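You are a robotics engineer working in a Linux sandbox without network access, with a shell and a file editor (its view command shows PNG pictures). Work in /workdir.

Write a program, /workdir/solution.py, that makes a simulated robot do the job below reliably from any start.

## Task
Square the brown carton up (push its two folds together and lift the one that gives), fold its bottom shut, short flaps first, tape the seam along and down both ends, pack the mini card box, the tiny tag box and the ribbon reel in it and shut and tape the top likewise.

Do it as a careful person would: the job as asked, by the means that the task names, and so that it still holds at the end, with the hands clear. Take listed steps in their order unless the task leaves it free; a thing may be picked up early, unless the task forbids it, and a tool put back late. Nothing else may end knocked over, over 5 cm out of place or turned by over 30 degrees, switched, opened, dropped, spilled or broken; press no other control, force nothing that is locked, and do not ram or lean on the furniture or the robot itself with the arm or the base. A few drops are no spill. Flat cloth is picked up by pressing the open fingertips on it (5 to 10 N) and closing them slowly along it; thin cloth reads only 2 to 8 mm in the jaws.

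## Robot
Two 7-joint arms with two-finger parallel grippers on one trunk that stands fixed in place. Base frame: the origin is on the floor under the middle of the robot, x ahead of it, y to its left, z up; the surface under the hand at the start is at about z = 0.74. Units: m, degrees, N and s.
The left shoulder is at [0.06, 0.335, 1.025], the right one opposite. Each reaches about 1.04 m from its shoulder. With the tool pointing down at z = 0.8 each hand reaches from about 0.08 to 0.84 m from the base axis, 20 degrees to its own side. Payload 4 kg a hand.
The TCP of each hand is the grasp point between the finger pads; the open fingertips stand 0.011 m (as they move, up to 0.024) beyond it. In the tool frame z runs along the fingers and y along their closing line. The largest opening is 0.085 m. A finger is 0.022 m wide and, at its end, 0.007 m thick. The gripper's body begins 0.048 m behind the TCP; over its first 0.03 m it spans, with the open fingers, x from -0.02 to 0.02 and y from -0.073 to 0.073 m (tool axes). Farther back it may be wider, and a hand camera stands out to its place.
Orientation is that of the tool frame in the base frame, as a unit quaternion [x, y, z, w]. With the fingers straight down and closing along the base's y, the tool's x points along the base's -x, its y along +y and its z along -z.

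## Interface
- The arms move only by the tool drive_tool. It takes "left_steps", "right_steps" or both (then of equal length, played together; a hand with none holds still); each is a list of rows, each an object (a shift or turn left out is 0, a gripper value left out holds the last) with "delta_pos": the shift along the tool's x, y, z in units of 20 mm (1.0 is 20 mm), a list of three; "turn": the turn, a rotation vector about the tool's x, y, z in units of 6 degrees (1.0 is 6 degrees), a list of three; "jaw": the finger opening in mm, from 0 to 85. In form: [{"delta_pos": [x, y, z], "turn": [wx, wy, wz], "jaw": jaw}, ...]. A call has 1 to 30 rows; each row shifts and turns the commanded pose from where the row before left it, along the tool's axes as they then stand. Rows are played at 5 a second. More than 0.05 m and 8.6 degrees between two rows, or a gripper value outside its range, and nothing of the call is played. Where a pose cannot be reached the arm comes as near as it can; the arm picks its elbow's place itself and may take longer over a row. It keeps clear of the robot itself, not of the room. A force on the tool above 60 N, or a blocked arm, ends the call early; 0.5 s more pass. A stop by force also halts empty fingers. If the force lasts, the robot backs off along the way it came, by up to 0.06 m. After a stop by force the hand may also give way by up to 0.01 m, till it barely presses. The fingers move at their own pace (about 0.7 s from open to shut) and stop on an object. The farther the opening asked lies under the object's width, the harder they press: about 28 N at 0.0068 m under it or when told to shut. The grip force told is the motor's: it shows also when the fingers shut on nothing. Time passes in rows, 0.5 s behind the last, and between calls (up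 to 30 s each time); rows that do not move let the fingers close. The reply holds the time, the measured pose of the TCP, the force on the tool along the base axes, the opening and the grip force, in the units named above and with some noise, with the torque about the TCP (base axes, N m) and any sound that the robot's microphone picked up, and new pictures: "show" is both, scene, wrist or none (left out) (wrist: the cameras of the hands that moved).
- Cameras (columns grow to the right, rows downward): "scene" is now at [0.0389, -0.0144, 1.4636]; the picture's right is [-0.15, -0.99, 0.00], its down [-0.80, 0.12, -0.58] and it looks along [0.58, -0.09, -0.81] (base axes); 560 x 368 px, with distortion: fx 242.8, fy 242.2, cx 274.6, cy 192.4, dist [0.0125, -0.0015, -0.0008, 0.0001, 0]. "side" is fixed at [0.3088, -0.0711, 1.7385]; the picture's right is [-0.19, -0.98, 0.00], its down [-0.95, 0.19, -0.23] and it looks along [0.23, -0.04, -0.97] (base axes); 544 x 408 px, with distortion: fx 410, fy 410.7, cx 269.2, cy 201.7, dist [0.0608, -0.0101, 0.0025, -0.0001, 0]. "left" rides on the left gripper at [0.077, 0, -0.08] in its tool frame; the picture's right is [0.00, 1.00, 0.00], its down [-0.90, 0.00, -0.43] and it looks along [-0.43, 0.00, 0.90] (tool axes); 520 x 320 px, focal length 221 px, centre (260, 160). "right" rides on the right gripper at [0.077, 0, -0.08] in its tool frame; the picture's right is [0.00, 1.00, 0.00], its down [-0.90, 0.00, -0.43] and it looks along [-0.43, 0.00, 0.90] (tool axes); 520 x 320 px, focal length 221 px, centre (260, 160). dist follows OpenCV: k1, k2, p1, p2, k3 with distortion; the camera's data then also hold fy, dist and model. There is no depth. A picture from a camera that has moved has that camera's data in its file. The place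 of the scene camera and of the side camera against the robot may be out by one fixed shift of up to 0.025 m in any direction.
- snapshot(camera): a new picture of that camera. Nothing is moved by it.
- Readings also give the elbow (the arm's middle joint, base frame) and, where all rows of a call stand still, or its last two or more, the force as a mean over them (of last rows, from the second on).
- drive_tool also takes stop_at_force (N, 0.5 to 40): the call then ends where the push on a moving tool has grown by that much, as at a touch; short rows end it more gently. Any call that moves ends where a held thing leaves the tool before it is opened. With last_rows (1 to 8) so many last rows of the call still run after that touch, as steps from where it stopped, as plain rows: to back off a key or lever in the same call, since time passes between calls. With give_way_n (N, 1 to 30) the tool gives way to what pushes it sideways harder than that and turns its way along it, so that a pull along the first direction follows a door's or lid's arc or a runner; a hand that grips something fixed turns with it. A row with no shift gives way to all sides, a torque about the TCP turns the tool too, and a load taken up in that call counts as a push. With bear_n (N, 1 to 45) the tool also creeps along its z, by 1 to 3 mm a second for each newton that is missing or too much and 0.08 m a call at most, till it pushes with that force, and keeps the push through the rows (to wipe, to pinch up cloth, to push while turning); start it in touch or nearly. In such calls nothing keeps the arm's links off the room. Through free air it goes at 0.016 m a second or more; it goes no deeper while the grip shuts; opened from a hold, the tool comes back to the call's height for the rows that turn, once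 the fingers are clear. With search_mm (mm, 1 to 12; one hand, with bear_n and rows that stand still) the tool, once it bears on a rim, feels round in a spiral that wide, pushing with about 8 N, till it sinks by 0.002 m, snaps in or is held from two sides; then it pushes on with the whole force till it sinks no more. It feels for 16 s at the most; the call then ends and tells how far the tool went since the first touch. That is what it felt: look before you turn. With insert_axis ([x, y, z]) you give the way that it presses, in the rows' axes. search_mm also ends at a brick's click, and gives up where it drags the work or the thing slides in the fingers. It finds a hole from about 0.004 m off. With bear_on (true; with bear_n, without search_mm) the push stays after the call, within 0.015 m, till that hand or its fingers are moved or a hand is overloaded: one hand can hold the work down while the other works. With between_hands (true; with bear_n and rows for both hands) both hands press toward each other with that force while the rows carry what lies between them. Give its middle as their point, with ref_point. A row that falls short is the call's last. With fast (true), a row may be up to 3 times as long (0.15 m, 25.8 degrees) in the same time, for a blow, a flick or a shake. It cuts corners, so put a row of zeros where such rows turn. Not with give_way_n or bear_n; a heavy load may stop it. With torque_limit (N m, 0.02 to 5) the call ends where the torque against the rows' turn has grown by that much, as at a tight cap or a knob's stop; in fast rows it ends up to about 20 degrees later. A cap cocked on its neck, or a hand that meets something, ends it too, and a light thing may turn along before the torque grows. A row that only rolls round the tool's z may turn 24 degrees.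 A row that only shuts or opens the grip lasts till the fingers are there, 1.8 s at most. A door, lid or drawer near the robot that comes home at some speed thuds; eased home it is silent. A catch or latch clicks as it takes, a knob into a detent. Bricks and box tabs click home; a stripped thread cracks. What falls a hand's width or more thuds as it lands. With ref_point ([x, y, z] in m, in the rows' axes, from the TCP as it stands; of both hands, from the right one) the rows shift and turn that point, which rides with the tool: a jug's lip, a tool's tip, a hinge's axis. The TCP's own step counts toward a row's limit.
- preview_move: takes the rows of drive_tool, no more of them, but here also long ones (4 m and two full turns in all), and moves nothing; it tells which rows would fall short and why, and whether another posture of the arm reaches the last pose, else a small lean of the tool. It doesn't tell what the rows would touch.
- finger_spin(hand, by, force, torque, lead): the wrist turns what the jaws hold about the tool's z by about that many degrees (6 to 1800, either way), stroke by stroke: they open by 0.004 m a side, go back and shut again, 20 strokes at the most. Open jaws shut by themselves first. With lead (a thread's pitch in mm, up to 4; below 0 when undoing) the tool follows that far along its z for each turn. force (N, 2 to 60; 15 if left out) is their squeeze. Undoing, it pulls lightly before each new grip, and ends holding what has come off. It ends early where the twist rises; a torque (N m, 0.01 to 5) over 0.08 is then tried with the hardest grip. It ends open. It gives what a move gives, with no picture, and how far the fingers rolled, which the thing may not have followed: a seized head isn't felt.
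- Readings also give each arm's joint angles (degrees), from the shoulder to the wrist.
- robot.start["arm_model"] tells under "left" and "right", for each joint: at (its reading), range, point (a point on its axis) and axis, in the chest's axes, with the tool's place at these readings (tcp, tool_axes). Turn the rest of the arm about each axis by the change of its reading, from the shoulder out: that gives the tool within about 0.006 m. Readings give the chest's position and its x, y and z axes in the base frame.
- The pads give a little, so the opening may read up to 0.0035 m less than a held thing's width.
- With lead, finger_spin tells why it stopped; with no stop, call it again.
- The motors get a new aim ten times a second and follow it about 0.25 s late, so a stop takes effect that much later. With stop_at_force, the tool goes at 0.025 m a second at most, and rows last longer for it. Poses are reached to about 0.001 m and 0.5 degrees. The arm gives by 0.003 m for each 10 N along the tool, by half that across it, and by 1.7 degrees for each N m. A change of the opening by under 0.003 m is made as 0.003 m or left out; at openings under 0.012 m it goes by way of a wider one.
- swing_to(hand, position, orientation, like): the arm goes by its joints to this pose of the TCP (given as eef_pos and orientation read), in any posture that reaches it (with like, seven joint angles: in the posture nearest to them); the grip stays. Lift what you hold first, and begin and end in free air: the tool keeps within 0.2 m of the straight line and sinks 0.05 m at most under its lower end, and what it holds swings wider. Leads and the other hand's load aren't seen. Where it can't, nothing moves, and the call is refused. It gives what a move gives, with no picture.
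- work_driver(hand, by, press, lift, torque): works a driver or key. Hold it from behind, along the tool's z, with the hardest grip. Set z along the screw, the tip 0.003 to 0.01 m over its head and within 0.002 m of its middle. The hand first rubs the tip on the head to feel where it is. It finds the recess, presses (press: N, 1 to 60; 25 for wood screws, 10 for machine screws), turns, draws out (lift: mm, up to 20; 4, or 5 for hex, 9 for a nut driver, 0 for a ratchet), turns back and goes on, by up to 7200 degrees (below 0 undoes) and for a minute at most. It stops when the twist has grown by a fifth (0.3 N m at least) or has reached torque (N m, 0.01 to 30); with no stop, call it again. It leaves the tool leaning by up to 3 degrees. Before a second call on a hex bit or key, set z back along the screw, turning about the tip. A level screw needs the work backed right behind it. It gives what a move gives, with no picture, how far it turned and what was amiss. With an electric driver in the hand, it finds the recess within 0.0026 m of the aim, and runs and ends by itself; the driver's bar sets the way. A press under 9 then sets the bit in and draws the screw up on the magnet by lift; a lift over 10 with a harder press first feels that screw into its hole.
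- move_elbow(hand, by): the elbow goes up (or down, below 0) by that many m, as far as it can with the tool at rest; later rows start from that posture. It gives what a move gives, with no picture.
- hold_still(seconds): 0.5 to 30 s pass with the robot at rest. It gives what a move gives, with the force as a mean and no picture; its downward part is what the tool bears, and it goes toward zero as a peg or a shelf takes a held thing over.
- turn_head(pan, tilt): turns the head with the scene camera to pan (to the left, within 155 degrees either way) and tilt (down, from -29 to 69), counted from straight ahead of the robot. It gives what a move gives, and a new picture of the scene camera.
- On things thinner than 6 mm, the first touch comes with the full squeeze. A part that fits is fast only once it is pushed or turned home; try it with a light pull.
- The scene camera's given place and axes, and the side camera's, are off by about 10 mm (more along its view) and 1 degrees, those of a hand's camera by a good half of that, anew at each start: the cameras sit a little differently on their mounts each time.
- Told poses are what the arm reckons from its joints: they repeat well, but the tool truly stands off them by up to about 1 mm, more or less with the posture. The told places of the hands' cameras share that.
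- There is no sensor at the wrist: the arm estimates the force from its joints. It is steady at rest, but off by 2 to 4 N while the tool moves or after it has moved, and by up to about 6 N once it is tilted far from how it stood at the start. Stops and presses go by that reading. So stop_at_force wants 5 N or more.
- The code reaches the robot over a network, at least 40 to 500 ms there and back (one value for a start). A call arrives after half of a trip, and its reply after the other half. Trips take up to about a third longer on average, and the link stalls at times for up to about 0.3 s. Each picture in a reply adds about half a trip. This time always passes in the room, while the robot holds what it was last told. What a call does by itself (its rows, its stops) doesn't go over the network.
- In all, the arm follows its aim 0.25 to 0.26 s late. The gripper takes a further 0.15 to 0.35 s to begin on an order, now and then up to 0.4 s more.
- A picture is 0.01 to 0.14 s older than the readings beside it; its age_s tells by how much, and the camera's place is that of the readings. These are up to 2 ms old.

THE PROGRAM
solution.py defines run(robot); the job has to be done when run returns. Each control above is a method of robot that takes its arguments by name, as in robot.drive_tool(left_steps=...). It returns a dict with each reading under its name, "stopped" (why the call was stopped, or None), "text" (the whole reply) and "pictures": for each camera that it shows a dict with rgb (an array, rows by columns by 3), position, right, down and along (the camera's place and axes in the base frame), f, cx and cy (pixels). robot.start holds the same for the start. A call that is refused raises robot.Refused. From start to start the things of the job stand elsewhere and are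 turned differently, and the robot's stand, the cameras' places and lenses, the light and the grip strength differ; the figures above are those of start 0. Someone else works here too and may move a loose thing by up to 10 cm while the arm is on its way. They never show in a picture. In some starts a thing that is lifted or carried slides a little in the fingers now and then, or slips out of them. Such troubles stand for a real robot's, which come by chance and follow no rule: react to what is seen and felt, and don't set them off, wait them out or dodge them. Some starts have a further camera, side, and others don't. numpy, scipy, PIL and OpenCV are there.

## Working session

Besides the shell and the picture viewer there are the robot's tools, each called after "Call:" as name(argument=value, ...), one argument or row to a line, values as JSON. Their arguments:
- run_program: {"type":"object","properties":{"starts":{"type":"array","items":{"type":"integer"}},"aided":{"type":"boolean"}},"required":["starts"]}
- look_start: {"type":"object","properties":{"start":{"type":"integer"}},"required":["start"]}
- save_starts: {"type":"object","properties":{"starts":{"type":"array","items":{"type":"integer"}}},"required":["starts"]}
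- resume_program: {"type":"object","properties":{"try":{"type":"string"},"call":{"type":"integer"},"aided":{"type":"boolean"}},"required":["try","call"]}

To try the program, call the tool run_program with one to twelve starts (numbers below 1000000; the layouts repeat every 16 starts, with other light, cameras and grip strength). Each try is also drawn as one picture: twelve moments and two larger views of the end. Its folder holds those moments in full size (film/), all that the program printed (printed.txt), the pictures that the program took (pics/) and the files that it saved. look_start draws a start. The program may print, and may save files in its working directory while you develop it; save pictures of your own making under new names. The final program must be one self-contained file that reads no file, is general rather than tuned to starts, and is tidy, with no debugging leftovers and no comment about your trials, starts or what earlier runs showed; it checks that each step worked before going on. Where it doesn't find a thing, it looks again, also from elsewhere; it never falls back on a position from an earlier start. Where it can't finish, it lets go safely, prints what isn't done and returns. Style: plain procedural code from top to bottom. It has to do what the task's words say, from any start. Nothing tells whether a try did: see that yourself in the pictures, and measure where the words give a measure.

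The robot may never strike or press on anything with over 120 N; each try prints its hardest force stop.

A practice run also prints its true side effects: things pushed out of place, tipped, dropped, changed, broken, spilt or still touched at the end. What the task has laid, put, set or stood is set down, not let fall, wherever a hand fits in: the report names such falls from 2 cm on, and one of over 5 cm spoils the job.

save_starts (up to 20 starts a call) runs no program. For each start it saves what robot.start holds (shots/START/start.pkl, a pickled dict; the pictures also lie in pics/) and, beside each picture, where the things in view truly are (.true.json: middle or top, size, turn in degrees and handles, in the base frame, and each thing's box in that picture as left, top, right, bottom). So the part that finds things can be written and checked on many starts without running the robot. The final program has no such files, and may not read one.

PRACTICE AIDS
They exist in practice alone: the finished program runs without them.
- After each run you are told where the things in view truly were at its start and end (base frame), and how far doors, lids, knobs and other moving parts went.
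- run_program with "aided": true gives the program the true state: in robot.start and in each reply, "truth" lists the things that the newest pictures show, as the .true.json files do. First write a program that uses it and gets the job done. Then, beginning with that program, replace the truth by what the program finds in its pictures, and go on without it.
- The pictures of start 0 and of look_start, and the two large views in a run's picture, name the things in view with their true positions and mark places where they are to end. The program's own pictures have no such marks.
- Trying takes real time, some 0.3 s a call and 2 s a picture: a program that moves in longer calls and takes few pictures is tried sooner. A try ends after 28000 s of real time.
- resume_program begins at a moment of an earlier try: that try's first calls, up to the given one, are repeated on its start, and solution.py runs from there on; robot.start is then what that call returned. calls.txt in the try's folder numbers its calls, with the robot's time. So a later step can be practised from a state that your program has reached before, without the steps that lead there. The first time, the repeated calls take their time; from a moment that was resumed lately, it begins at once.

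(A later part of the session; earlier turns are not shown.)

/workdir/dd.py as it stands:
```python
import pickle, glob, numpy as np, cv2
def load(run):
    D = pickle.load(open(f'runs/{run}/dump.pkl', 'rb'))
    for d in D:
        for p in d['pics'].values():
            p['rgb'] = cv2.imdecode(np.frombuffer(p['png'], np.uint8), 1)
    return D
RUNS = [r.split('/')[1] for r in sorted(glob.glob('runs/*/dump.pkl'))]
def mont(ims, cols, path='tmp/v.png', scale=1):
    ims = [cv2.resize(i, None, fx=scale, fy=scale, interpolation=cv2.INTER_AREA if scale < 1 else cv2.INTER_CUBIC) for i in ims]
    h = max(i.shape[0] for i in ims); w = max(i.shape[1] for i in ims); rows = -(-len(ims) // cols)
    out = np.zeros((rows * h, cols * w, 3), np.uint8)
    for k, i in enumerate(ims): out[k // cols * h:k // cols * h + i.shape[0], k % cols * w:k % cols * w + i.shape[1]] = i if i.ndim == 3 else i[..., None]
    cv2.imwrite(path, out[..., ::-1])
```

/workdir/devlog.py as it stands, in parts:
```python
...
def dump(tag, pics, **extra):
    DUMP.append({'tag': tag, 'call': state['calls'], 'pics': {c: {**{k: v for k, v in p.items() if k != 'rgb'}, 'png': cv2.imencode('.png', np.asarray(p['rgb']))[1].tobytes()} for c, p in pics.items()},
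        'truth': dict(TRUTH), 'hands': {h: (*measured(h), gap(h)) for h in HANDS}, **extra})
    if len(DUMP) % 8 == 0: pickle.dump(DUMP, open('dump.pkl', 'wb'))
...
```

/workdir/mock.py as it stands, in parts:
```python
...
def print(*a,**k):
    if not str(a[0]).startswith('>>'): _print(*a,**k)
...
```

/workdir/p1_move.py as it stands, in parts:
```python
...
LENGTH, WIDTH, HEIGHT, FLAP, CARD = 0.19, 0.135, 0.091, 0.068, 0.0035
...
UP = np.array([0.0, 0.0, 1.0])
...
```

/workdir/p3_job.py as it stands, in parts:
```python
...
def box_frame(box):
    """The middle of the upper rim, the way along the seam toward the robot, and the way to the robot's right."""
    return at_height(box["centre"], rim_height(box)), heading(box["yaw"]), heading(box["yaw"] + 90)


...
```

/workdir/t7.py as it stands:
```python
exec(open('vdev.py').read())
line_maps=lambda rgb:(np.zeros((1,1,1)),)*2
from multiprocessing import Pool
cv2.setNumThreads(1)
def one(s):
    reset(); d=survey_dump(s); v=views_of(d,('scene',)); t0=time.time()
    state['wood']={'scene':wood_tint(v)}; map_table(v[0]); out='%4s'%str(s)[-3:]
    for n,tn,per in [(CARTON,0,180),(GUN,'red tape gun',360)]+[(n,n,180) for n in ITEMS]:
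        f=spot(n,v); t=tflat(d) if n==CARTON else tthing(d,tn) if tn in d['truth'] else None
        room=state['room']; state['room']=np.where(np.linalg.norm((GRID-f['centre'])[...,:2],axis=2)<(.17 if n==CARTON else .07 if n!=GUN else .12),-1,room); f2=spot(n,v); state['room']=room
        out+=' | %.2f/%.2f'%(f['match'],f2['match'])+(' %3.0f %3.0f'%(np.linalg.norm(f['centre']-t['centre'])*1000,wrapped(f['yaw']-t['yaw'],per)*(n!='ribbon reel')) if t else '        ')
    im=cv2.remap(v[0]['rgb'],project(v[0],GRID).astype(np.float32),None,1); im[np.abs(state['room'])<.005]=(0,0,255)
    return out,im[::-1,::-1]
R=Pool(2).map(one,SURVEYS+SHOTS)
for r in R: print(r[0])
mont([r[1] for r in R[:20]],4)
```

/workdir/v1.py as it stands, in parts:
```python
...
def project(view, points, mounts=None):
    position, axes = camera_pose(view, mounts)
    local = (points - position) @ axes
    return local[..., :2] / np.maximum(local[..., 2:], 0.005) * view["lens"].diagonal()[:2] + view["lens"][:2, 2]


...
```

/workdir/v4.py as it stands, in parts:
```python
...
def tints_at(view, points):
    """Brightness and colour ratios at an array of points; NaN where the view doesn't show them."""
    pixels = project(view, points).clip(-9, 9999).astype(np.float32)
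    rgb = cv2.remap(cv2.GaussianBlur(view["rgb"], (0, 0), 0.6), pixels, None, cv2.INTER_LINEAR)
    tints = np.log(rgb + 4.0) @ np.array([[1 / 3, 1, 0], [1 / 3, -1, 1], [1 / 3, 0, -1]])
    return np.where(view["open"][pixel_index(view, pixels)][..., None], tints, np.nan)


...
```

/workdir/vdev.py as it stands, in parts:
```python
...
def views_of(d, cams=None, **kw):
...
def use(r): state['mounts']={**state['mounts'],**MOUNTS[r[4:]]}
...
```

View /workdir/tmp/v.png

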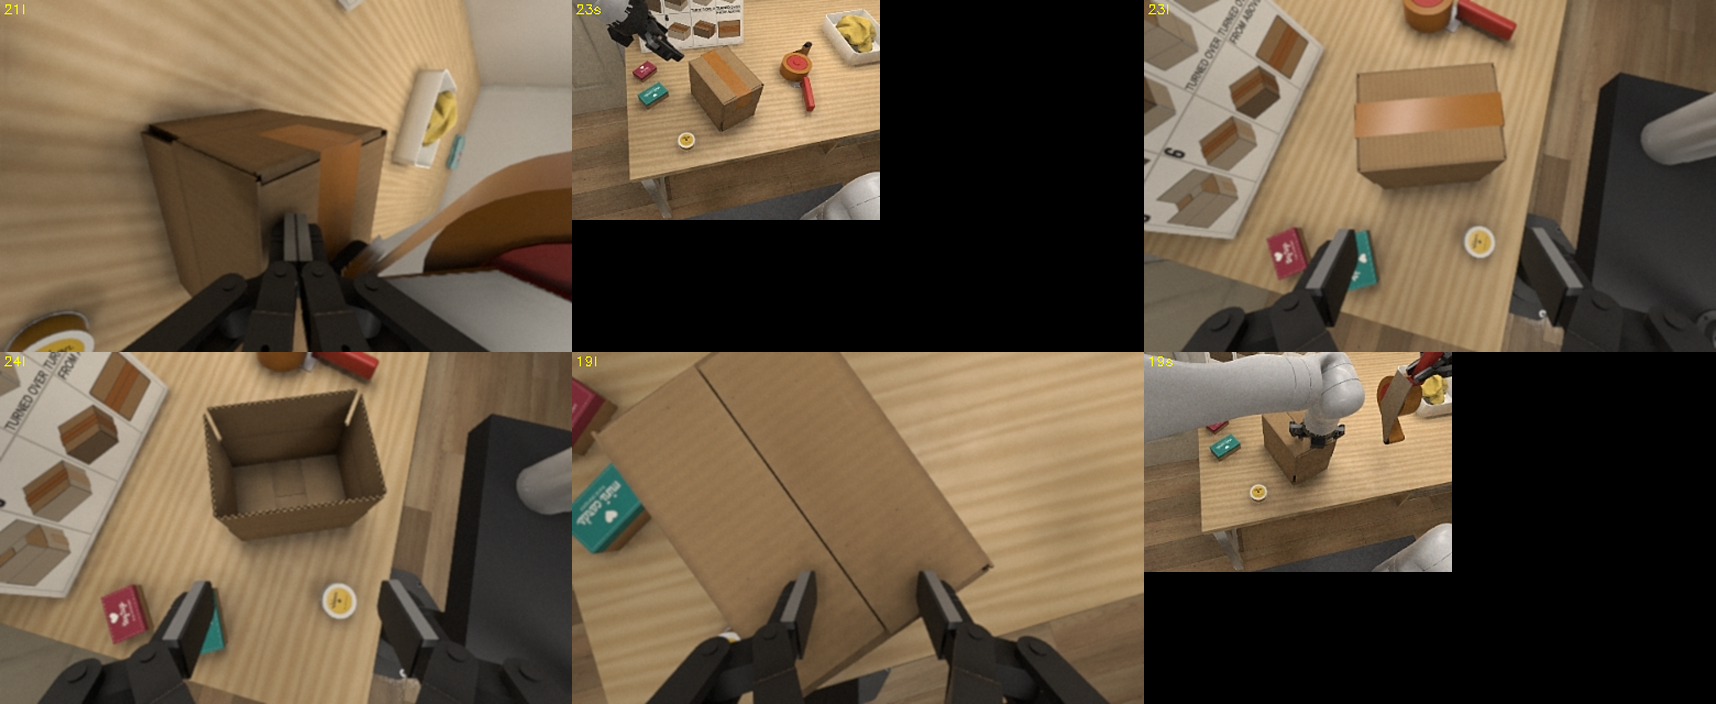

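```bash
cd /workdir && ls runs/043_start106 runs/043_start106/film | head -30; grep -n -i "left the\|STOPPED\|END" runs/043_start106/log.txt | head; grep -n "put_gun_back\|take_gun" runs/043_start106/log.txt | cut -c1-170 | head -20; grep -n -i "left the\|STOPPED\|END\|take_gun" runs/038_start105/log.txt | cut -c1-200| head -12; tail -3 runs/043_start106/calls.txt; cat runs/043_start106/printed.txt | tail
```

```text
runs/043_start106:
calls.txt
dump.pkl
film
film.png
log.txt
pics
printed.txt
solution.py

runs/043_start106/film:
00_0s.png
01_29s.png
02_72s.png
03_114s.png
04_184s.png
05_307s.png
06_388s.png
07_513s.png
08_618s.png
09_740s.png
10_801s.png
11_850s.png
306:>> STOPPED stopped in row 17 (left hand): the force on the tool changed by as much as was asked; the commanded pose now lies on the row's line, as far along as the tool got
313:    box = find_box(pack(name, box, end))
319:>> END real 1443 s card [0.506, -0.165, 0.763] y123 t0 | tag [0.415, -0.222, 0.761] y122 t0 | reel [0.463, -0.191, 0.954] y-13 t0 | tape [0.572, -0.424, 0.769] y150 t0 bb=90 bt=-26 fb=90 ft=-22 lb=90 rb=90
167: #163 t516 take_gun.find_gun.reach:340 r [ 0.411 -0.511  0.97 ] e [ 1 -1  0] 0.3 F [-2 -3  1] T [ 0.5 -0.1 -0. ] g85.3 q [-65  28 -55  98  23  70 -23]
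169: #165 t520 take_gun.reach:340 r [ 0.354 -0.535  0.837] e [ 0 -1  0] 0.2 F [ 0 -1 -1] T [0.1 0.1 0. ] g50.5 q [-72  37 -52 119  42  45   6]
170: #166 t523 .take_gun:760 r [ 0.354 -0.535  0.767] e [ 0 -1  0] 0.1 F [-1 -1  1] T [ 0.2 -0.   0. ] g49.9 q [-64  44 -41 122  54  35  -4]
171: #167 t525 take_gun.set_jaws:289 r [ 0.354 -0.535  0.767] e [ 0 -1  0] 0.2 F [-2 -1  1] T [ 0.2 -0.   0. ] g21.7 q [-64  44 -41 122  54  35  -4]
172: #169 t530 .take_gun:764 r [ 0.387 -0.528  0.881] e [-1 -1  0] 0.3 F [-2 -1 -4] T [-0.1 -0.2 -0.2] g22.0 q [-70  34 -56 111  36  54   9]
173: #170 t531 take_gun.set_jaws:289 r [ 0.387 -0.528  0.881] e [-1 -1  1] 0.2 F [-1 -1 -4] T [-0.2 -0.  -0.2] g22.0 q [-70  35 -56 111  36  54   9]
174: #172 t539 .take_gun:768 r [ 0.42  -0.442  1.12 ] e [ 0 -2  0] 0.3 F [-2 -3 -3] T [-0.1 -0.2 -0.3] g22.0 q [-68  40 -46  72 -22 106 -64]
217: #208 t618 .put_gun_back:775 r [ 0.388 -0.526  0.921] e [0 0 0] 0.2 F [-2 -2  1] T [ 0.3 -0.2 -0. ] g0.0 q [-70  29 -55 108  28  58  16]
218: #209 t623 .put_gun_back:776 r [ 0.355 -0.534  0.769] e [1 1 0] 0.2 F [-3 -1 -2] T [ 0.4 -0.3  0. ] g0.0 q [-61  41 -37 122  48  32   1]
219: #210 t625 put_gun_back.set_jaws:289 r [ 0.355 -0.534  0.77 ] e [1 1 0] 0.2 F [-3 -1 -1] T [ 0.3 -0.3  0. ] g49.6 q [-61  41 -37 122  48  32   1]
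220: #211 t626 .put_gun_back:778 r [ 0.354 -0.534  0.888] e [0 0 1] 0.3 F [-3 -1  0] T [ 0.2 -0.3 -0.2] g49.6 q [-74  29 -54 115  31  50  16]
33: #42 t91 take_gun.find_gun.reach:331 r [ 0.504 -0.488  0.962] e [1 1 0] 0.1 F [-1  1  0] T [-0.1 -0.1 -0. ] g85.3 q [-48  20 -37 106  20  42 -18]
35: #44 t95 take_gun.reach:331 r [ 0.524 -0.534  0.842] e [0 1 0] 0.2 F [-1  1  0] T [-0.1 -0.2  0. ] g50.4 q [-46  46 -39  90  32  56  13]
36: #45 t99 .take_gun:708 r [ 0.525 -0.534  0.772] e [0 0 0] 0.2 F [0 0 0] T [ 0.  -0.   0.1] g50.4 q [-44  51 -34  92  36  48  10]
37: #46 t100 take_gun.set_jaws:284 r [ 0.524 -0.534  0.772] e [0 0 0] 0.2 F [-1  0  2] T [0.  0.2 0.1] g22.1 q [-44  51 -34  92  36  48  10]
38: #48 t104 .take_gun:715 r [ 0.524 -0.535  0.892] e [0 0 0] 0.1 F [-2  0 -4] T [-0.2  0.1 -0.1] g22.1 q [-47  42 -40  86  29  63  16]
39: #50 t113 .take_gun:716 r [ 0.42 -0.42  1.12] e [0 0 0] 0.2 F [-2  3 -2] T [ 0.3 -0.2 -0.4] g0.0 q [-68  47 -30  88 -47 108 -49]
40: #51 t115 .take_gun:718 r [ 0.42  -0.42   1.121] e [0 0 1] 0.3 F [-5  3  1] T [ 0.1  0.6 -0.6] g0.0 q [-72  84 -51 101 -56 103 -42]
41: #52 t118 .take_gun:719 r [ 0.42  -0.421  1.12 ] e [ 0 -1  0] 0.2 F [0 1 1] T [-0.   0.  -0.2] g0.0 q [-76  53 -46  88 -41 100 -57]
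47:    take_gun()
49:  File "solution.py", line 721, in take_gun
53:>> END real 129 s card [0.732, 0.092, 0.756] y111 t0 | tag [0.433, 0.109, 0.754] y42 t0 | reel [0.613, 0.058, 0.753] y65 t0 | tape [0.528, -0.558, 0.769] y-28 t0 
305 841.8 s drive_tool
306 847.4 s drive_tool
307 849.8 s drive_tool
```

```bash
cd /workdir && sed -n 205,217p runs/043_start106/log.txt | cut -c1-190; sed -n 300,318p runs/043_start106/log.txt | cut -c1-190; grep -n "gun" runs/038_start103/log.txt runs/040_start103/log.txt runs/043_start103/log.txt| cut -c1-190 | head -20
```

```text
>> TEXT heard: rip
>> press (-1, 0) 0.011 8.436148052532111
 #200 t596 .lay_tape:839 r [ 0.224 -0.298  1.037] e [-2 -1  0] 2.1 F [-6 -5 -5] T [-0.7  1.   0.2] g22.3 q [-103   38  -61  129  -23   78   15]
>> press (-1, 0) 0.00866326959177159 6.71590899198014
 #201 t599 .lay_tape:840 r [ 0.224 -0.298  0.982] e [-2 -1  1] 2.0 F [-10  -6  -4] T [-0.8  0.9  0.1] g22.3 q [-98  46 -54 132 -18  68  18]
>> TEXT heard: rip, rip
 #202 t601 .lay_tape:843 r [ 0.244 -0.287  1.003] e [-1  0  0] 1.2 F [-5 -4 -7] T [-0.3  0.6 -0.1] g22.3 q [-94  39 -57 130 -23  71   9]
 #203 t603 .lay_tape:843 r [ 0.263 -0.277  1.021] e [-2 -1  1] 1.2 F [-11  -7  -2] T [-0.5  0.5 -0.3] g22.3 q [-88  33 -57 126 -26  75  -1]
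>> TEXT heard: snap
 #204 t605 .lay_tape:846 r [ 0.23  -0.294  1.019] e [0 0 0] 0.2 F [ 0  0 -5] T [-0.1  0.1  0.2] g22.3 q [-95  32 -57 128 -23  78   3]
 #205 t609 .lay_tape:847 r [ 0.421 -0.441  1.12 ] e [ 1 -1 -1] 0.3 F [-3 -2 -4] T [-0.2 -0.2 -0.1] g22.3 q [-67  40 -44  72 -23 107 -63]
 #206 t611 .lay_tape:848 l [ 0.458 -0.057  1.023] e [ 0 -1  0] 0.2 F [0 0 1] T [-0.1  0.1  0.2] g0.0 q [ -4  21 -47 112 -18  13 -47]
 #208 t618 .put_gun_back:775 r [ 0.388 -0.526  0.921] e [0 0 0] 0.2 F [-2 -2  1] T [ 0.3 -0.2 -0. ] g0.0 q [-70  29 -55 108  28  58  16]
 #299 t833 pack.pick_up.set_jaws:289 l [0.625 0.105 0.766] e [ 1 -1 -1] 0.2 F [ 1  0 -1] T [-0.1  0.2  0.3] g51.2 q [17 50 -3 87 -5 30 25]
 #301 t836 pack.pick_up:913 l [0.624 0.105 0.816] e [ 0  0 -1] 0.2 F [ 1  0 -1] T [0.1 0.3 0.1] g51.2 q [17 45 -3 86 -5 36 24]
 #302 t840 pack.reach:340 l [ 0.46  -0.19   0.994] e [1 0 0] 0.2 F [ 0 -2 -2] T [0.1 0.1 0. ] g51.2 q [48 40 -7 59  3 67  4]
>> #304 t840 box upright [ 0.457 -0.185] z0.788 y212 a91.2 d [0. 0.] 0 bb=90 bt=-26 fb=90 ft=-22 lb=90 rb=90
 #305 t842 .pack:937 l [ 0.461 -0.19   0.925] e [1 0 1] 0.3 F [1 1 0] T [-0.1  0.2  0. ] g51.2 q [48 43 -7 67  4 56  4]
 #306 t847 .pack:938 l [ 0.46  -0.19   0.812] e [ 1 -1 36] 0.2 F [ 0 -1  1] T [0.2 0.2 0.3] g51.2 q [48 51 -6 74  5 41  3]
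>> STOPPED stopped in row 17 (left hand): the force on the tool changed by as much as was asked; the commanded pose now lies on the row's line, as far along as the tool got
 #307 t850 .pack:941 l [ 0.46  -0.188  0.974] e [0 1 0] 0.2 F [ 1 -1 -1] T [0.1 0.3 0.1] g51.2 q [48 41 -7 62  4 63  4]
>> ERROR Traceback (most recent call last):
  File "solution.py", line 1059, in run
    try: _run(robot)
         ~~~~^^^^^^^
  File "solution.py", line 983, in run
    box = find_box(pack(name, box, end))
                   ~~~~^^^^^^^^^^^^^^^^
  File "solution.py", line 942, in pack
    raise Trouble(f"the {name} met something on its way into the carton")
<run_path>.Trouble: the ribbon reel met something on its way into the carton

runs/038_start103/log.txt:35: #44 t109 take_gun.find_gun.reach:331 r [ 0.419 -0.482  0.97 ] e [0 0 0] 0.2 F [-1  1  0] T [-0.2 -0.2  0.1] g85.1 q [-51  22 -38 100  14  66 -14]
runs/038_start103/log.txt:36:>> gun [0.411, -0.478, 0.769] -19.0
runs/038_start103/log.txt:37: #46 t114 take_gun.reach:331 r [ 0.367 -0.48   0.842] e [-1  1  0] 0.0 F [0 1 2] T [-0.2  0.   0.1] g50.4 q [-50  27 -31 122  23  37 -16]
runs/038_start103/log.txt:38: #47 t117 .take_gun:708 r [ 0.368 -0.481  0.772] e [0 0 0] 0.0 F [-1  1  1] T [-0.1 -0.2  0.1] g50.4 q [-42  36 -22 125  32  24 -24]
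runs/038_start103/log.txt:39: #48 t119 take_gun.set_jaws:284 r [ 0.368 -0.481  0.772] e [0 0 0] 0.1 F [-2  2  7] T [ 0.2 -0.2  0.2] g22.1 q [-42  36 -22 125  32  24 -24]
runs/038_start103/log.txt:40: #50 t124 .take_gun:715 r [ 0.367 -0.481  0.892] e [0 0 0] 0.5 F [-1  0 -4] T [ 0.   0.2 -0.1] g22.1 q [-55  22 -37 117  18  47 -12]
runs/038_start103/log.txt:41: #52 t131 .take_gun:716 r [ 0.421 -0.421  1.12 ] e [ 1 -1  0] 0.2 F [ 1  2 -4] T [-0.4  0.2  0.1] g22.1 q [-70  48 -35  88 -46 106 -51]
runs/038_start103/log.txt:42: #53 t134 .take_gun:718 r [ 0.42  -0.421  1.12 ] e [ 1 -1  0] 0.4 F [ 2  2 -3] T [-0.5  0.1  0.2] g22.1 q [-73  84 -53 101 -54 101 -44]
runs/038_start103/log.txt:43: #54 t137 .take_gun:719 r [ 0.421 -0.42   1.12 ] e [1 0 0] 0.2 F [ 0  3 -4] T [-0.5  0.2  0.1] g22.1 q [-77  54 -49  88 -40  99 -58]
runs/038_start103/log.txt:46: #56 t143 .put_gun_back:728 r [ 0.367 -0.481  1.022] e [-1  0  0] 0.4 F [ 0  1 -4] T [-0.1  0.3  0.1] g22.1 q [-75  14 -59 103  13  71  -7]
runs/038_start103/log.txt:47: #57 t145 .put_gun_back:729 r [ 0.368 -0.481  0.911] e [ 0  0 -1] 0.0 F [ 0  0 -2] T [ 0.1  0.2 -0. ] g22.1 q [-66  24 -52 116  24  52 -18]
runs/038_start103/log.txt:48: #58 t150 .put_gun_back:730 r [ 0.368 -0.481  0.772] e [0 0 0] 0.1 F [-1  0 -2] T [-0.1  0.1  0. ] g22.1 q [-50  39 -33 125  45  28 -37]
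runs/038_start103/log.txt:49: #59 t152 put_gun_back.set_jaws:284 r [ 0.368 -0.481  0.772] e [0 0 0] 0.1 F [ 0 -1  0] T [ 0.  -0.1 -0. ] g50.7 q [-50  39 -33 125  45  28 -37]
runs/038_start103/log.txt:50: #60 t153 .put_gun_back:732 r [ 0.367 -0.481  0.892] e [0 0 0] 0.3 F [-1  0  0] T [ 0.  -0.1 -0.1] g50.7 q [-65  25 -51 118  27  48 -21]
runs/040_start103/log.txt:116: #119 t450 take_gun.find_gun.reach:340 r [ 0.42  -0.481  0.971] e [1 0 1] 0.1 F [-1  0  1] T [-0.1 -0.2  0.1] g85.1 q [-64  30 -62  99  27  70 -27]
runs/040_start103/log.txt:117: #120 t451 take_gun.find_gun.reach.settle:297 r [ 0.418 -0.482  0.97 ] e [ 0 -1  0] 0.2 F [0 0 3] T [0.1 0.1 0. ] g85.1 q [-65  30 -62 100  27  70 -27]
runs/040_start103/log.txt:118:>> gun [0.411, -0.478, 0.769] -19.0
runs/040_start103/log.txt:119: #122 t455 take_gun.reach:340 r [ 0.355 -0.477  0.837] e [0 0 0] 0.0 F [-1  1  1] T [-0.2 -0.2 -0. ] g50.4 q [-63  33 -50 124  39  41 -33]
runs/040_start103/log.txt:120: #123 t459 .take_gun:744 r [ 0.356 -0.477  0.767] e [1 0 0] 0.2 F [1 0 1] T [0.1 0.  0.1] g50.4 q [-53  40 -37 127  53  29 -45]
runs/040_start103/log.txt:121: #124 t461 take_gun.set_jaws:289 r [ 0.356 -0.477  0.767] e [0 0 0] 0.1 F [0 0 1] T [-0.  -0.1  0.1] g21.6 q [-53  40 -37 127  53  29 -45]
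```

```bash
cd /workdir && grep -n "gun" runs/043_start103/log.txt | cut -c1-190 | head; python3 - <<'E'
import pickle
for r in ('043_start103','040_start103','038_start103'):
  last=None
  for d in pickle.load(open(f'runs/{r}/dump.pkl','rb')):
    g=d['truth'].get('red tape gun')
    if g and (g['centre'],g['yaw'])!=last: last=(g['centre'],g['yaw']); print(r,d['tag'],d['call'],last,d['hands']['right'][0].round(3))
E
grep -n "#16[0-9]\|#17[0-9]" runs/043_start103/log.txt | cut -c1-150 | head -20
```

```text
119: #119 t449 take_gun.find_gun.reach:340 r [ 0.418 -0.48   0.97 ] e [0 1 0] 0.1 F [ 1  1 -1] T [-0.2  0.1 -0. ] g85.1 q [-61  27 -55 100  23  68 -23]
120:>> gun [0.411, -0.478, 0.769] -19.0
121: #121 t453 take_gun.reach:340 r [ 0.355 -0.477  0.837] e [0 0 0] 0.2 F [0 0 2] T [-0.1  0.   0. ] g50.1 q [-60  31 -45 124  35  39 -28]
122: #122 t457 .take_gun:760 r [ 0.355 -0.477  0.767] e [0 0 0] 0.2 F [0 2 2] T [-0.2  0.   0.1] g50.1 q [-49  38 -31 128  47  26 -39]
123: #123 t459 take_gun.set_jaws:289 r [ 0.355 -0.477  0.767] e [0 0 0] 0.2 F [0 2 2] T [-0.2 -0.1  0.2] g22.1 q [-49  38 -31 128  47  26 -39]
124: #125 t464 .take_gun:764 r [ 0.388 -0.488  0.881] e [0 1 0] 0.5 F [-1  0 -5] T [ 0.   0.2 -0.2] g22.1 q [-61  30 -50 114  30  50 -24]
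125: #126 t466 take_gun.set_jaws:289 r [ 0.387 -0.488  0.881] e [-1  0  0] 0.0 F [ 0  0 -6] T [ 0.1  0.2 -0.1] g22.1 q [-62  29 -50 115  30  49 -23]
126: #129 t474 .take_gun:768 r [ 0.42 -0.44  1.12] e [0 0 0] 0.2 F [0 0 1] T [-0.4 -0.  -0.1] g0.0 q [-68  40 -46  72 -22 106 -64]
134:    take_gun()
136:  File "solution.py", line 769, in take_gun
043_start103 survey 6 ([0.411, -0.478, 0.769], -19.0) [ 0.36 -0.6   1.09]
040_start103 survey 6 ([0.411, -0.478, 0.769], -19.0) [ 0.36 -0.6   1.09]
040_start103 held 127 ([0.41, -0.478, 0.909], -19.0) [ 0.355 -0.478  0.908]
040_start103 box 131 ([0.439, -0.469, 1.078], -85.0) [ 0.419 -0.441  1.121]
038_start103 start 0 ([0.411, -0.478, 0.769], -19.0) [ 0.539 -0.322  0.979]
038_start103 held 55 ([0.438, -0.418, 1.08], 70.0) [ 0.421 -0.42   1.12 ]
038_start103 end 62 ([0.411, -0.478, 0.769], -19.0) [ 0.367 -0.481  0.892]
```

```bash
cd /workdir && tail -2 runs/043_start103/log.txt | cut -c1-250; sed -n 120,130p runs/043_start103/calls.txt; echo; sed -n 204,210p runs/043_start106/calls.txt; echo; sed -n 46,52p runs/038_start105/calls.txt; for r in 040_start101 040_start103 040_start106 041_start106 042_start103 042_start106; do echo $r; grep -c "g0.0" runs/$r/log.txt; grep "END" runs/$r/log.txt | sed 's/.*| tape/tape/' | cut -c1-60; done; ls runs/043_start103/film
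```

```text
>> END real 740 s card [0.454, 0.067, 0.756] y16 t0 | tag [0.328, 0.102, 0.754] y166 t0 | reel [0.526, 0.162, 0.753] y-142 t0 | tape [0.32, -0.51, 0.769] y-10 t0 bb=53 fb=52 lb=88 rb=88
120 449.4 s snapshot
121 453.1 s drive_tool
122 456.8 s drive_tool
123 458.9 s drive_tool
124 460.3 s hold_still
125 464.3 s drive_tool
126 465.8 s drive_tool
127 467.1 s hold_still
128 469.3 s drive_tool
129 473.9 s drive_tool

204 605.1 s drive_tool
205 609.1 s drive_tool
206 611.0 s drive_tool
207 612.5 s drive_tool
208 618.3 s drive_tool
209 623.3 s drive_tool
210 624.8 s drive_tool

46 100.1 s drive_tool
47 101.2 s hold_still
48 104.2 s drive_tool
49 106.9 s drive_tool
50 112.8 s drive_tool
51 115.2 s drive_tool
52 117.6 s drive_tool
040_start101
45
tape [0.704, -0.197, 1.047] y-32 t81 bt=2 lb=96 rb=42
040_start103
32
tape [0.608, -0.082, 1.112] y34 t89 bt=2 fb=3 lb=97 rb=43 rt
040_start106
51
tape [0.409, -0.504, 0.769] y13 t0 lb=72 rb=59
041_start106
7
tape [0.402, -0.506, 0.769] y13 t0 bb=7 ft=8 lb=100 rb=101
042_start103
0
tape [0.414, -0.479, 0.769] y-19 t0 
042_start106
0
tape [0.405, -0.504, 0.769] y13 t0 
00_0s.png
01_17s.png
02_34s.png
03_68s.png
04_91s.png
05_110s.png
06_190s.png
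07_240s.png
08_289s.png
09_358s.png
10_402s.png
11_474s.png
```

View /workdir/runs/043_start103/film.png

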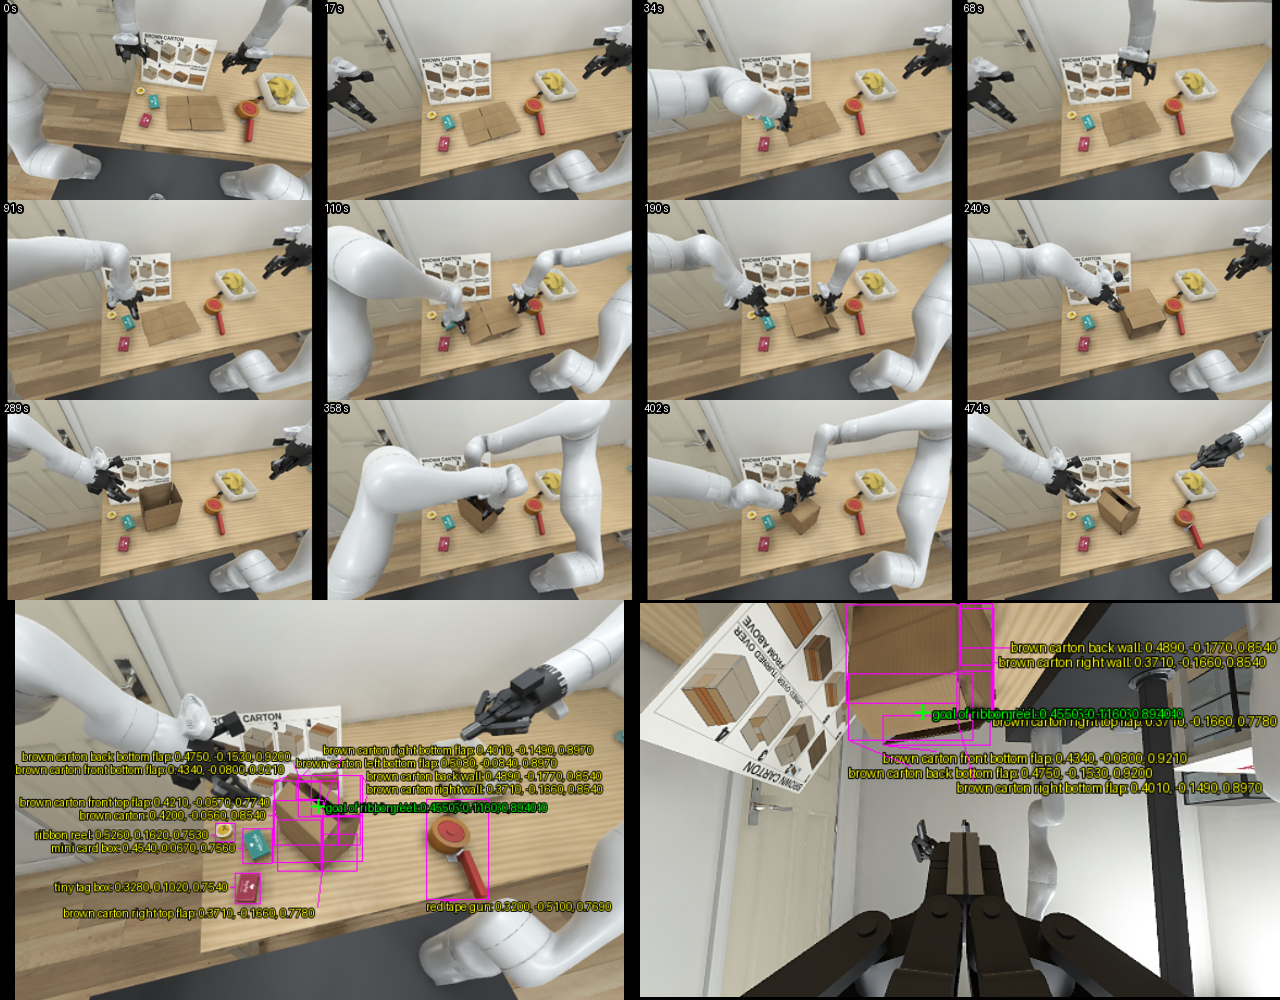

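```bash
cd /workdir && export OMP_NUM_THREADS=1 OPENBLAS_NUM_THREADS=1
cat > tmp/a.py <<'E'
exec(open('vdev.py').read())
line_maps=lambda rgb:(np.zeros((1,1,1)),)*2
def contrast(v,pts,across):
    t=tints_at(v,pts[:,None]+np.outer((-.048,-.008,.008,.048),across)); r=t[...,1:].sum(2)
    return r[:,1:3].min(1)-np.nanmedian(r[:,[0,3]])
np.set_printoptions(precision=2)
import warnings; warnings.simplefilter('ignore')
for r,ks in (('036_start0',(2,4)),('043_start101',(21,23)),('043_start106',(21,23)),('045_start101',(14,16)),('047_start101',(16,)),('040_start106',range(12,22)),('033_start0',range(8,14))):
    use(r); D=load(r)
    for k in ks:
        if k>=len(D) or D[k]['tag'] not in('far','box'): continue
        d=D[k]; b=d['true']; rim,al,ac=box_frame(b)
        top=rim+CARD*UP+np.outer(np.linspace(-.085,.085,9),al); wall=lambda e:rim+e*(LENGTH/2+CARD)*al-np.outer(np.linspace(.006,.066,7),UP)
        for v in views_of(d,('scene','left')):
            if d['tag']=='far': print(r,k,'far',contrast(v,wall(-1),ac))
            else: print(r,k,v['camera'],'top',contrast(v,top,ac),*(('near',contrast(v,wall(1),ac)) if v['camera']=='scene' else ()))
E
python3 tmp/a.py
```

```text
036_start0 2 far [0.13 0.14 0.15 0.17 0.18 0.15 0.03]
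036_start0 4 scene top [0.54 0.54 0.54 0.54 0.53 0.48 0.42 0.39 0.29] near [0.55 0.53 0.57 0.52 0.38 0.15 0.02]
036_start0 4 left top [0.26 0.09 0.   0.09 0.27 0.44 0.54 0.61 0.62]
043_start101 21 far [ 0.06  0.08  0.11  0.12  0.14  0.1  -0.  ]
043_start101 23 scene top [0.58 0.58 0.58 0.55 0.52 0.51 0.47 0.42 0.33] near [0.35 0.36 0.4  0.34 0.3  0.14 0.04]
043_start101 23 left top [ 0.13 -0.06 -0.17 -0.15 -0.    0.21  0.39  0.51  0.6 ]
043_start106 21 far [ 0.13  0.07  0.02 -0.02 -0.02  0.06  0.03]
043_start106 23 scene top [0.54 0.59 0.58 0.56 0.53 0.5  0.46 0.4  0.34] near [0.25 0.29 0.27 0.28 0.27 0.19 0.12]
043_start106 23 left top [ 0.21  0.03 -0.08 -0.05  0.09  0.29  0.43  0.55  0.63]
045_start101 14 far [0.18 0.17 0.15 0.15 0.19 0.16 0.11]
045_start101 16 scene top [0.57 0.59 0.5  0.5  0.5  0.48 0.4  0.33 0.27] near [0.32 0.25 0.31 0.25 0.3  0.31 0.3 ]
045_start101 16 left top [ 0.06 -0.11 -0.2  -0.16 -0.    0.19  0.34  0.48  0.57]
047_start101 16 far [0.2  0.19 0.18 0.21 0.2  0.16 0.13]
040_start106 12 scene top [-0.08 -0.05 -0.12 -0.26  0.28  0.2  -0.06 -0.05 -0.05] near [-0.03  0.    0.    0.    0.01  0.01 -0.  ]
040_start106 12 left top [-0.    0.01  0.02 -0.1  -0.1  -0.02 -0.03  0.01  0.  ]
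040_start106 13 scene top [-0.2  -0.06 -0.11 -0.43  0.09  0.23 -0.06 -0.06 -0.06] near [-0.08  0.   -0.01  0.    0.01  0.01  0.01]
040_start106 13 left top [-0.04 -0.03 -0.03  0.01  0.05  0.19 -0.07 -0.04 -0.04]
040_start106 16 scene top [-0.2  -0.06 -0.11 -0.42  0.11  0.21 -0.07 -0.06 -0.07] near [-0.07 -0.   -0.01 -0.01  0.01  0.01 -0.  ]
040_start106 16 left top [-0.   -0.01 -0.01 -0.14 -0.13  0.07 -0.04 -0.02 -0.03]
040_start106 17 scene top [nan nan nan nan nan nan nan nan nan] near [  nan   nan   nan  0.01 -0.01  0.02  0.02]
040_start106 17 left top [  nan  0.   -0.02  0.5  -0.1  -0.14 -0.02 -0.01 -0.  ]
040_start106 19 far [nan nan nan nan nan nan nan]
040_start106 21 scene top [-0.    0.    0.   -0.1  -0.1  -0.17 -0.02  0.   -0.01] near [-0.16 -0.05  0.01  0.01  0.02 -0.    0.02]
040_start106 21 left top [-0.05 -0.04 -0.06 -0.13  0.2   0.09  0.06 -0.06 -0.08]
033_start0 8 far [-0.05 -0.   -0.03 -0.01 -0.02 -0.01 -0.  ]
033_start0 11 scene top [0.55 0.55 0.56 0.54 0.54 0.52 0.46 0.42 0.35] near [ 0.04  0.    0.01 -0.01  0.01 -0.01 -0.01]
033_start0 11 left top [0.27 0.12 0.02 0.03 0.2  0.38 0.52 0.64 0.69]
033_start0 12 scene top [-0.07 -0.04  0.05 -0.08 -0.08 -0.08 -0.09 -0.06 -0.02] near [-0.02 -0.   -0.    0.01 -0.    0.    0.01]
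033_start0 12 left top [-0.13 -0.18 -0.15 -0.17 -0.16 -0.19 -0.17 -0.18  0.01]
033_start0 13 scene top [-0.05 -0.05 -0.1  -0.13 -0.14 -0.13 -0.14 -0.1  -0.01] near [-0.04 -0.01  0.01  0.04  0.04  0.   -0.01]
033_start0 13 left top [-0.07 -0.15 -0.12 -0.17 -0.13 -0.13 -0.13 -0.12  0.04]
```

```bash
cd /workdir && export OMP_NUM_THREADS=1 OPENBLAS_NUM_THREADS=1 && for r in 043_start106 033_start0 047_start101; do echo $r; grep -n "lay_tape\|heard\|press" runs/$r/log.txt | grep -v " l \[" | cut -c1-112 | head -22; done; python3 dv.py 043_start106 2 1.5 21l 23s@150,130,400,330
```

```text
043_start106
177: #176 swing lay_tape.reach:344 left [ 61.  33. -15.  59.  30.  79. -68.] [ 62.  33. -13.  59.  29.  79. -67.
183: #183 t559 .lay_tape:822 r [ 0.597 -0.108  1.046] e [ 0 -1 -1] 0.3 F [-3 -2 -4] T [-0.1 -0.3 -0.3] g22.0 q [
184: #184 t561 .lay_tape:823 r [ 0.574 -0.121  1.048] e [4 0 1] 2.6 F [ 4  3 -6] T [ 0.5 -1.2 -0.1] g22.0 q [-18
185:>> press (1, 0) 0.018 5.555677381617778
186: #185 t566 .lay_tape:824 r [ 0.532 -0.142  1.125] e [ 0 -1  0] 0.2 F [-1 -1 -5] T [-0.   0.1 -0.1] g22.0 q [
187:>> TEXT heard: rip, rip, rip
188: #186 t567 .lay_tape:826 r [ 0.533 -0.141  1.118] e [ 0 -1  1] 0.6 F [ 1 -2 -2] T [ 0.1 -0.3  0. ] g22.0 q [
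189:>> press (0, -1) 0.004 2.6265455237514947
190: #187 t568 .lay_tape:826 r [ 0.533 -0.142  1.116] e [ 1 -2  1] 1.1 F [ 0  0 -1] T [ 0.  -0.8 -0.1] g22.0 q [
191:>> press (0, -1) 0.005911636345694056 3.7497756441748895
192: #188 t569 .lay_tape:826 r [ 0.533 -0.142  1.114] e [ 1 -1  1] 1.4 F [ 0  0 -2] T [ 0.1 -0.8 -0.1] g22.0 q [
193:>> press (0, -1) 0.0075320648823894555 3.557569546451368
194: #189 t571 .lay_tape:827 r [ 0.481 -0.166  1.117] e [0 0 6] 0.5 F [ 1 -1 11] T [-0. -0.  0.] g22.0 q [-31  4
195:>> TEXT heard: rip
198: #194 t582 .lay_tape:832 r [ 0.398 -0.21   1.117] e [3 0 6] 0.2 F [ 2 -1 12] T [0.1 0.1 0.1] g22.0 q [-45  3
199:>> TEXT heard: rip, rip
201: #196 t592 .lay_tape:835 r [ 0.214 -0.303  1.053] e [1 0 0] 0.7 F [-2 -2 -5] T [-0.2  0.1  0.1] g22.0 q [-10
203: #198 t594 .lay_tape:838 r [ 0.212 -0.303  1.037] e [0 0 0] 0.2 F [-1 -2 -4] T [-0.3  0.1  0.3] g22.0 q [-10
204: #199 t595 .lay_tape:839 r [ 0.225 -0.297  1.037] e [-3 -1  0] 2.2 F [-10  -7  -4] T [-0.9  1.   0.1] g22.3 
205:>> TEXT heard: rip
206:>> press (-1, 0) 0.011 8.436148052532111
207: #200 t596 .lay_tape:839 r [ 0.224 -0.298  1.037] e [-2 -1  0] 2.1 F [-6 -5 -5] T [-0.7  1.   0.2] g22.3 q [
033_start0
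49: #145 swing stage.lay_tape.reach:309 left [ 60.  40. -14.  47.  31.  92. -83.] [ 61.  39. -12.  46.  29.  92.
54: #151 t484 stage.lay_tape:740 r [ 0.676 -0.135  1.032] e [0 0 0] 0.4 F [ 3  4 -4] T [-0.2 -0.2  0. ] g22.0 q 
55: #152 t486 stage.lay_tape:741 r [ 0.656 -0.141  1.034] e [2 0 2] 1.4 F [ 6  3 -4] T [ 0.  -0.6 -0.1] g22.0 q 
56: #154 t489 stage.lay_tape:743 r [ 0.656 -0.141  1.078] e [1 0 0] 1.0 F [ 5  5 -4] T [-0.2 -0.7 -0. ] g22.0 q 
57: #155 t491 stage.lay_tape:744 r [ 0.652 -0.142  1.09 ] e [1 0 1] 0.4 F [ 4  5 -3] T [-0.1 -0.4 -0. ] g22.0 q 
58: #156 t494 stage.lay_tape:746 r [ 0.53  -0.17   1.098] e [0 1 3] 0.2 F [5 3 3] T [0.  0.  0.2] g22.4 q [-38  
59:>> TEXT heard: rip, rip
63: #161 t504 stage.lay_tape:753 r [ 0.442 -0.193  1.099] e [0 1 3] 0.2 F [5 5 7] T [-0.4 -0.1  0.2] g22.4 q [-4
64:>> TEXT heard: rip, rip
65: #162 t510 stage.lay_tape:754 r [ 0.252 -0.24   1.045] e [-1  0  0] 0.5 F [ 2  5 -4] T [-0.   0.  -0.2] g22.4
67: #164 t513 stage.lay_tape:756 r [ 0.259 -0.239  1.016] e [ 0  0 -1] 0.3 F [ 3  4 -3] T [-0.5 -0.2  0. ] g22.4
68: #165 t516 stage.lay_tape:758 r [ 0.259 -0.238  0.965] e [0 1 0] 0.3 F [ 3  4 -3] T [-0.3 -0.2  0. ] g22.4 q 
69: #166 t517 stage.lay_tape:761 r [ 0.282 -0.233  0.988] e [0 1 1] 0.4 F [ 2  3 -5] T [ 0.  -0.1 -0.2] g22.4 q 
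70: #167 t519 stage.lay_tape:761 r [ 0.302 -0.228  1.003] e [0 1 0] 0.3 F [ 2  4 -5] T [-0.1 -0.3 -0.3] g22.4 q 
71: #168 t520 stage.lay_tape:761 r [ 0.318 -0.224  1.014] e [-2  0  1] 0.2 F [-2  4 -2] T [-0.3  0.1 -0.1] g22.4
72: #170 t524 stage.lay_tape:763 r [ 0.276 -0.235  1.013] e [0 0 1] 0.4 F [ 3  4 -5] T [ 0.  -0.1 -0. ] g22.4 q 
73: #171 t527 stage.lay_tape:764 r [ 0.419 -0.42   1.121] e [-1  0  1] 0.3 F [ 2  4 -3] T [-0.3 -0.2 -0.2] g22.0
74:>> TEXT heard: snap
047_start101
149: #454 swing stage.lay_tape.reach:344 left [ 56.  33. -15.  59.  27.  73. -51.] [ 57.  33. -12.  59.  25.  73
155: #461 t1304 stage.lay_tape:823 r [ 0.659 -0.158  0.98 ] e [-1  1 -1] 0.4 F [ 3  1 -5] T [-0.1  0.3  0.6] g22
156: #462 t1306 stage.lay_tape.settle:297 r [ 0.66  -0.158  0.981] e [0 0 1] 0.7 F [ 3  1 -5] T [-0.2  0.4  0.5]
157: #463 t1308 stage.lay_tape:824 r [ 0.636 -0.166  0.983] e [4 1 2] 2.0 F [ 9  4 -6] T [ 0.8 -0.6  0.4] g22.9 
158:>> TEXT heard: rip
159:>> press (1, 0) 0.018 5.9339556481299764
160: #464 t1309 stage.lay_tape:825 r [ 0.632 -0.167  0.989] e [3 0 2] 1.8 F [ 8  3 -7] T [ 0.6 -0.6  0.5] g23.2 
161:>> TEXT heard: rip
162: #465 t1310 stage.lay_tape:825 r [ 0.628 -0.168  0.996] e [3 0 1] 1.7 F [ 8  3 -7] T [ 0.8 -0.5  0.3] g23.2 
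163:>> TEXT heard: snap, rip
164: #466 t1311 stage.lay_tape:825 r [ 0.625 -0.169  1.004] e [3 0 2] 1.7 F [ 8  4 -6] T [ 0.4 -0.8  0.2] g23.2 
165:>> TEXT heard: rip
166: #467 t1312 stage.lay_tape:825 r [ 0.622 -0.17   1.011] e [4 0 2] 1.5 F [ 8  4 -6] T [ 0.4 -0.8  0.3] g23.2 
167: #468 t1314 stage.lay_tape:825 r [ 0.618 -0.171  1.018] e [3 0 2] 1.6 F [ 8  3 -6] T [ 0.5 -0.5  0.4] g23.2 
168: #469 t1315 stage.lay_tape:825 r [ 0.614 -0.171  1.025] e [3 0 2] 1.7 F [ 8  3 -7] T [ 0.5 -0.6  0.2] g23.2 
169:>> TEXT heard: rip
170: #470 t1316 stage.lay_tape:825 r [ 0.611 -0.172  1.032] e [3 0 2] 1.5 F [ 6  4 -7] T [ 0.4 -0.6  0. ] g23.2 
171: #471 t1317 stage.lay_tape:825 r [ 0.607 -0.173  1.04 ] e [3 0 3] 1.3 F [ 6  3 -4] T [ 0.4 -0.4  0.3] g23.2 
172: #472 t1320 stage.lay_tape:825 r [ 0.589 -0.178  1.053] e [1 0 3] 0.3 F [ 5  2 -1] T [0.4 0.5 0.6] g22.0 q [
173:>> TEXT heard: rip
174: #473 t1322 stage.lay_tape:826 r [ 0.536 -0.192  1.05 ] e [1 0 3] 0.3 F [5 3 3] T [0.  0.7 0.8] g22.0 q [-35
175:>> TEXT heard: rip
```

View /workdir/tmp/v.png

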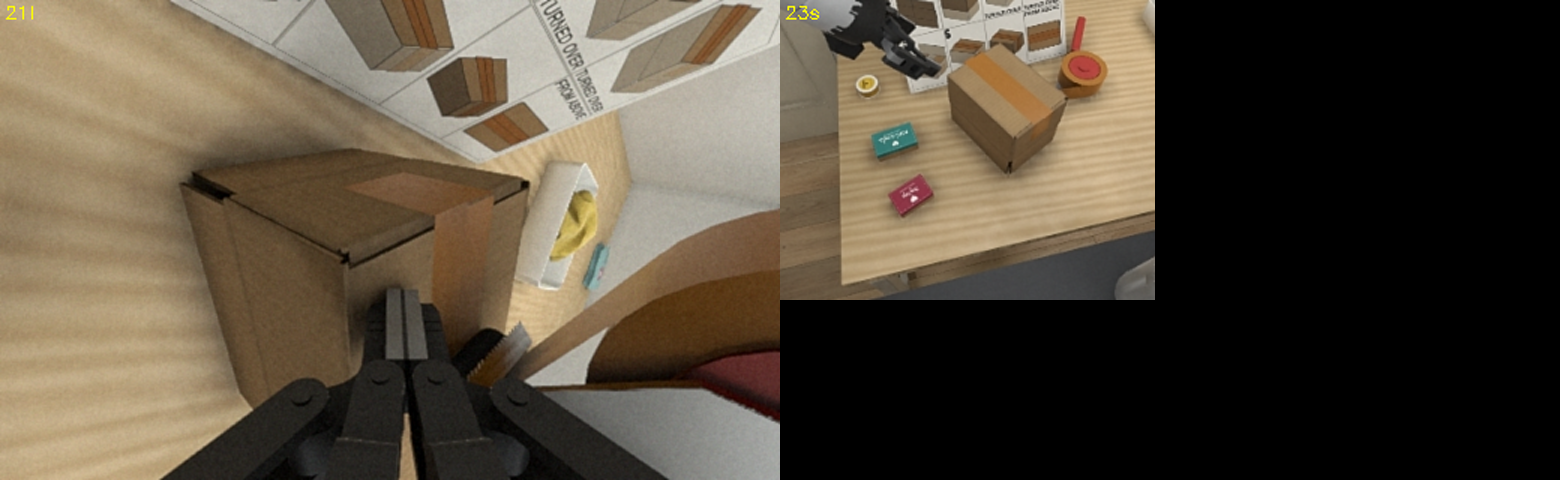

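```bash
cd /workdir && export OMP_NUM_THREADS=1 OPENBLAS_NUM_THREADS=1 && cat > tmp/a.py <<'E'
exec(open('vdev.py').read())
line_maps=lambda rgb:(np.zeros((1,1,1)),)*2
ims=[]
for r,k,kb,e,cam in (('047_start101',16,16,-1,'left'),('045_start101',14,14,-1,'left'),('043_start101',21,21,-1,'left'),('047_start101',18,16,1,'left')):
    use(r); D=load(r); d=D[k]; b=D[kb]['true']; rim,al,ac=box_frame(b); v=views_of(d,(cam,),masked=False)[0]
    Y,Z=np.meshgrid(np.arange(-.075,.075,.0004),np.arange(.01,-.1,-.0004))
    P=rim+e*(LENGTH/2+CARD)*al+Y[...,None]*ac+Z[...,None]*UP
    im=cv2.remap(v['rgb'],project(v,P).astype(np.float32),None,cv2.INTER_CUBIC); im=(im*1.8).clip(0,255).astype(np.uint8)
    for z in range(0,100,10): y=int((10+z)/.4); cv2.line(im,(0,y),(25,y),(255,255,0)); cv2.putText(im,str(z),(28,y+4),0,.35,(255,255,0))
    ims.append(im)
mont(ims,4,scale=1.2)
E
python3 tmp/a.py
```

```text
(no output)
```

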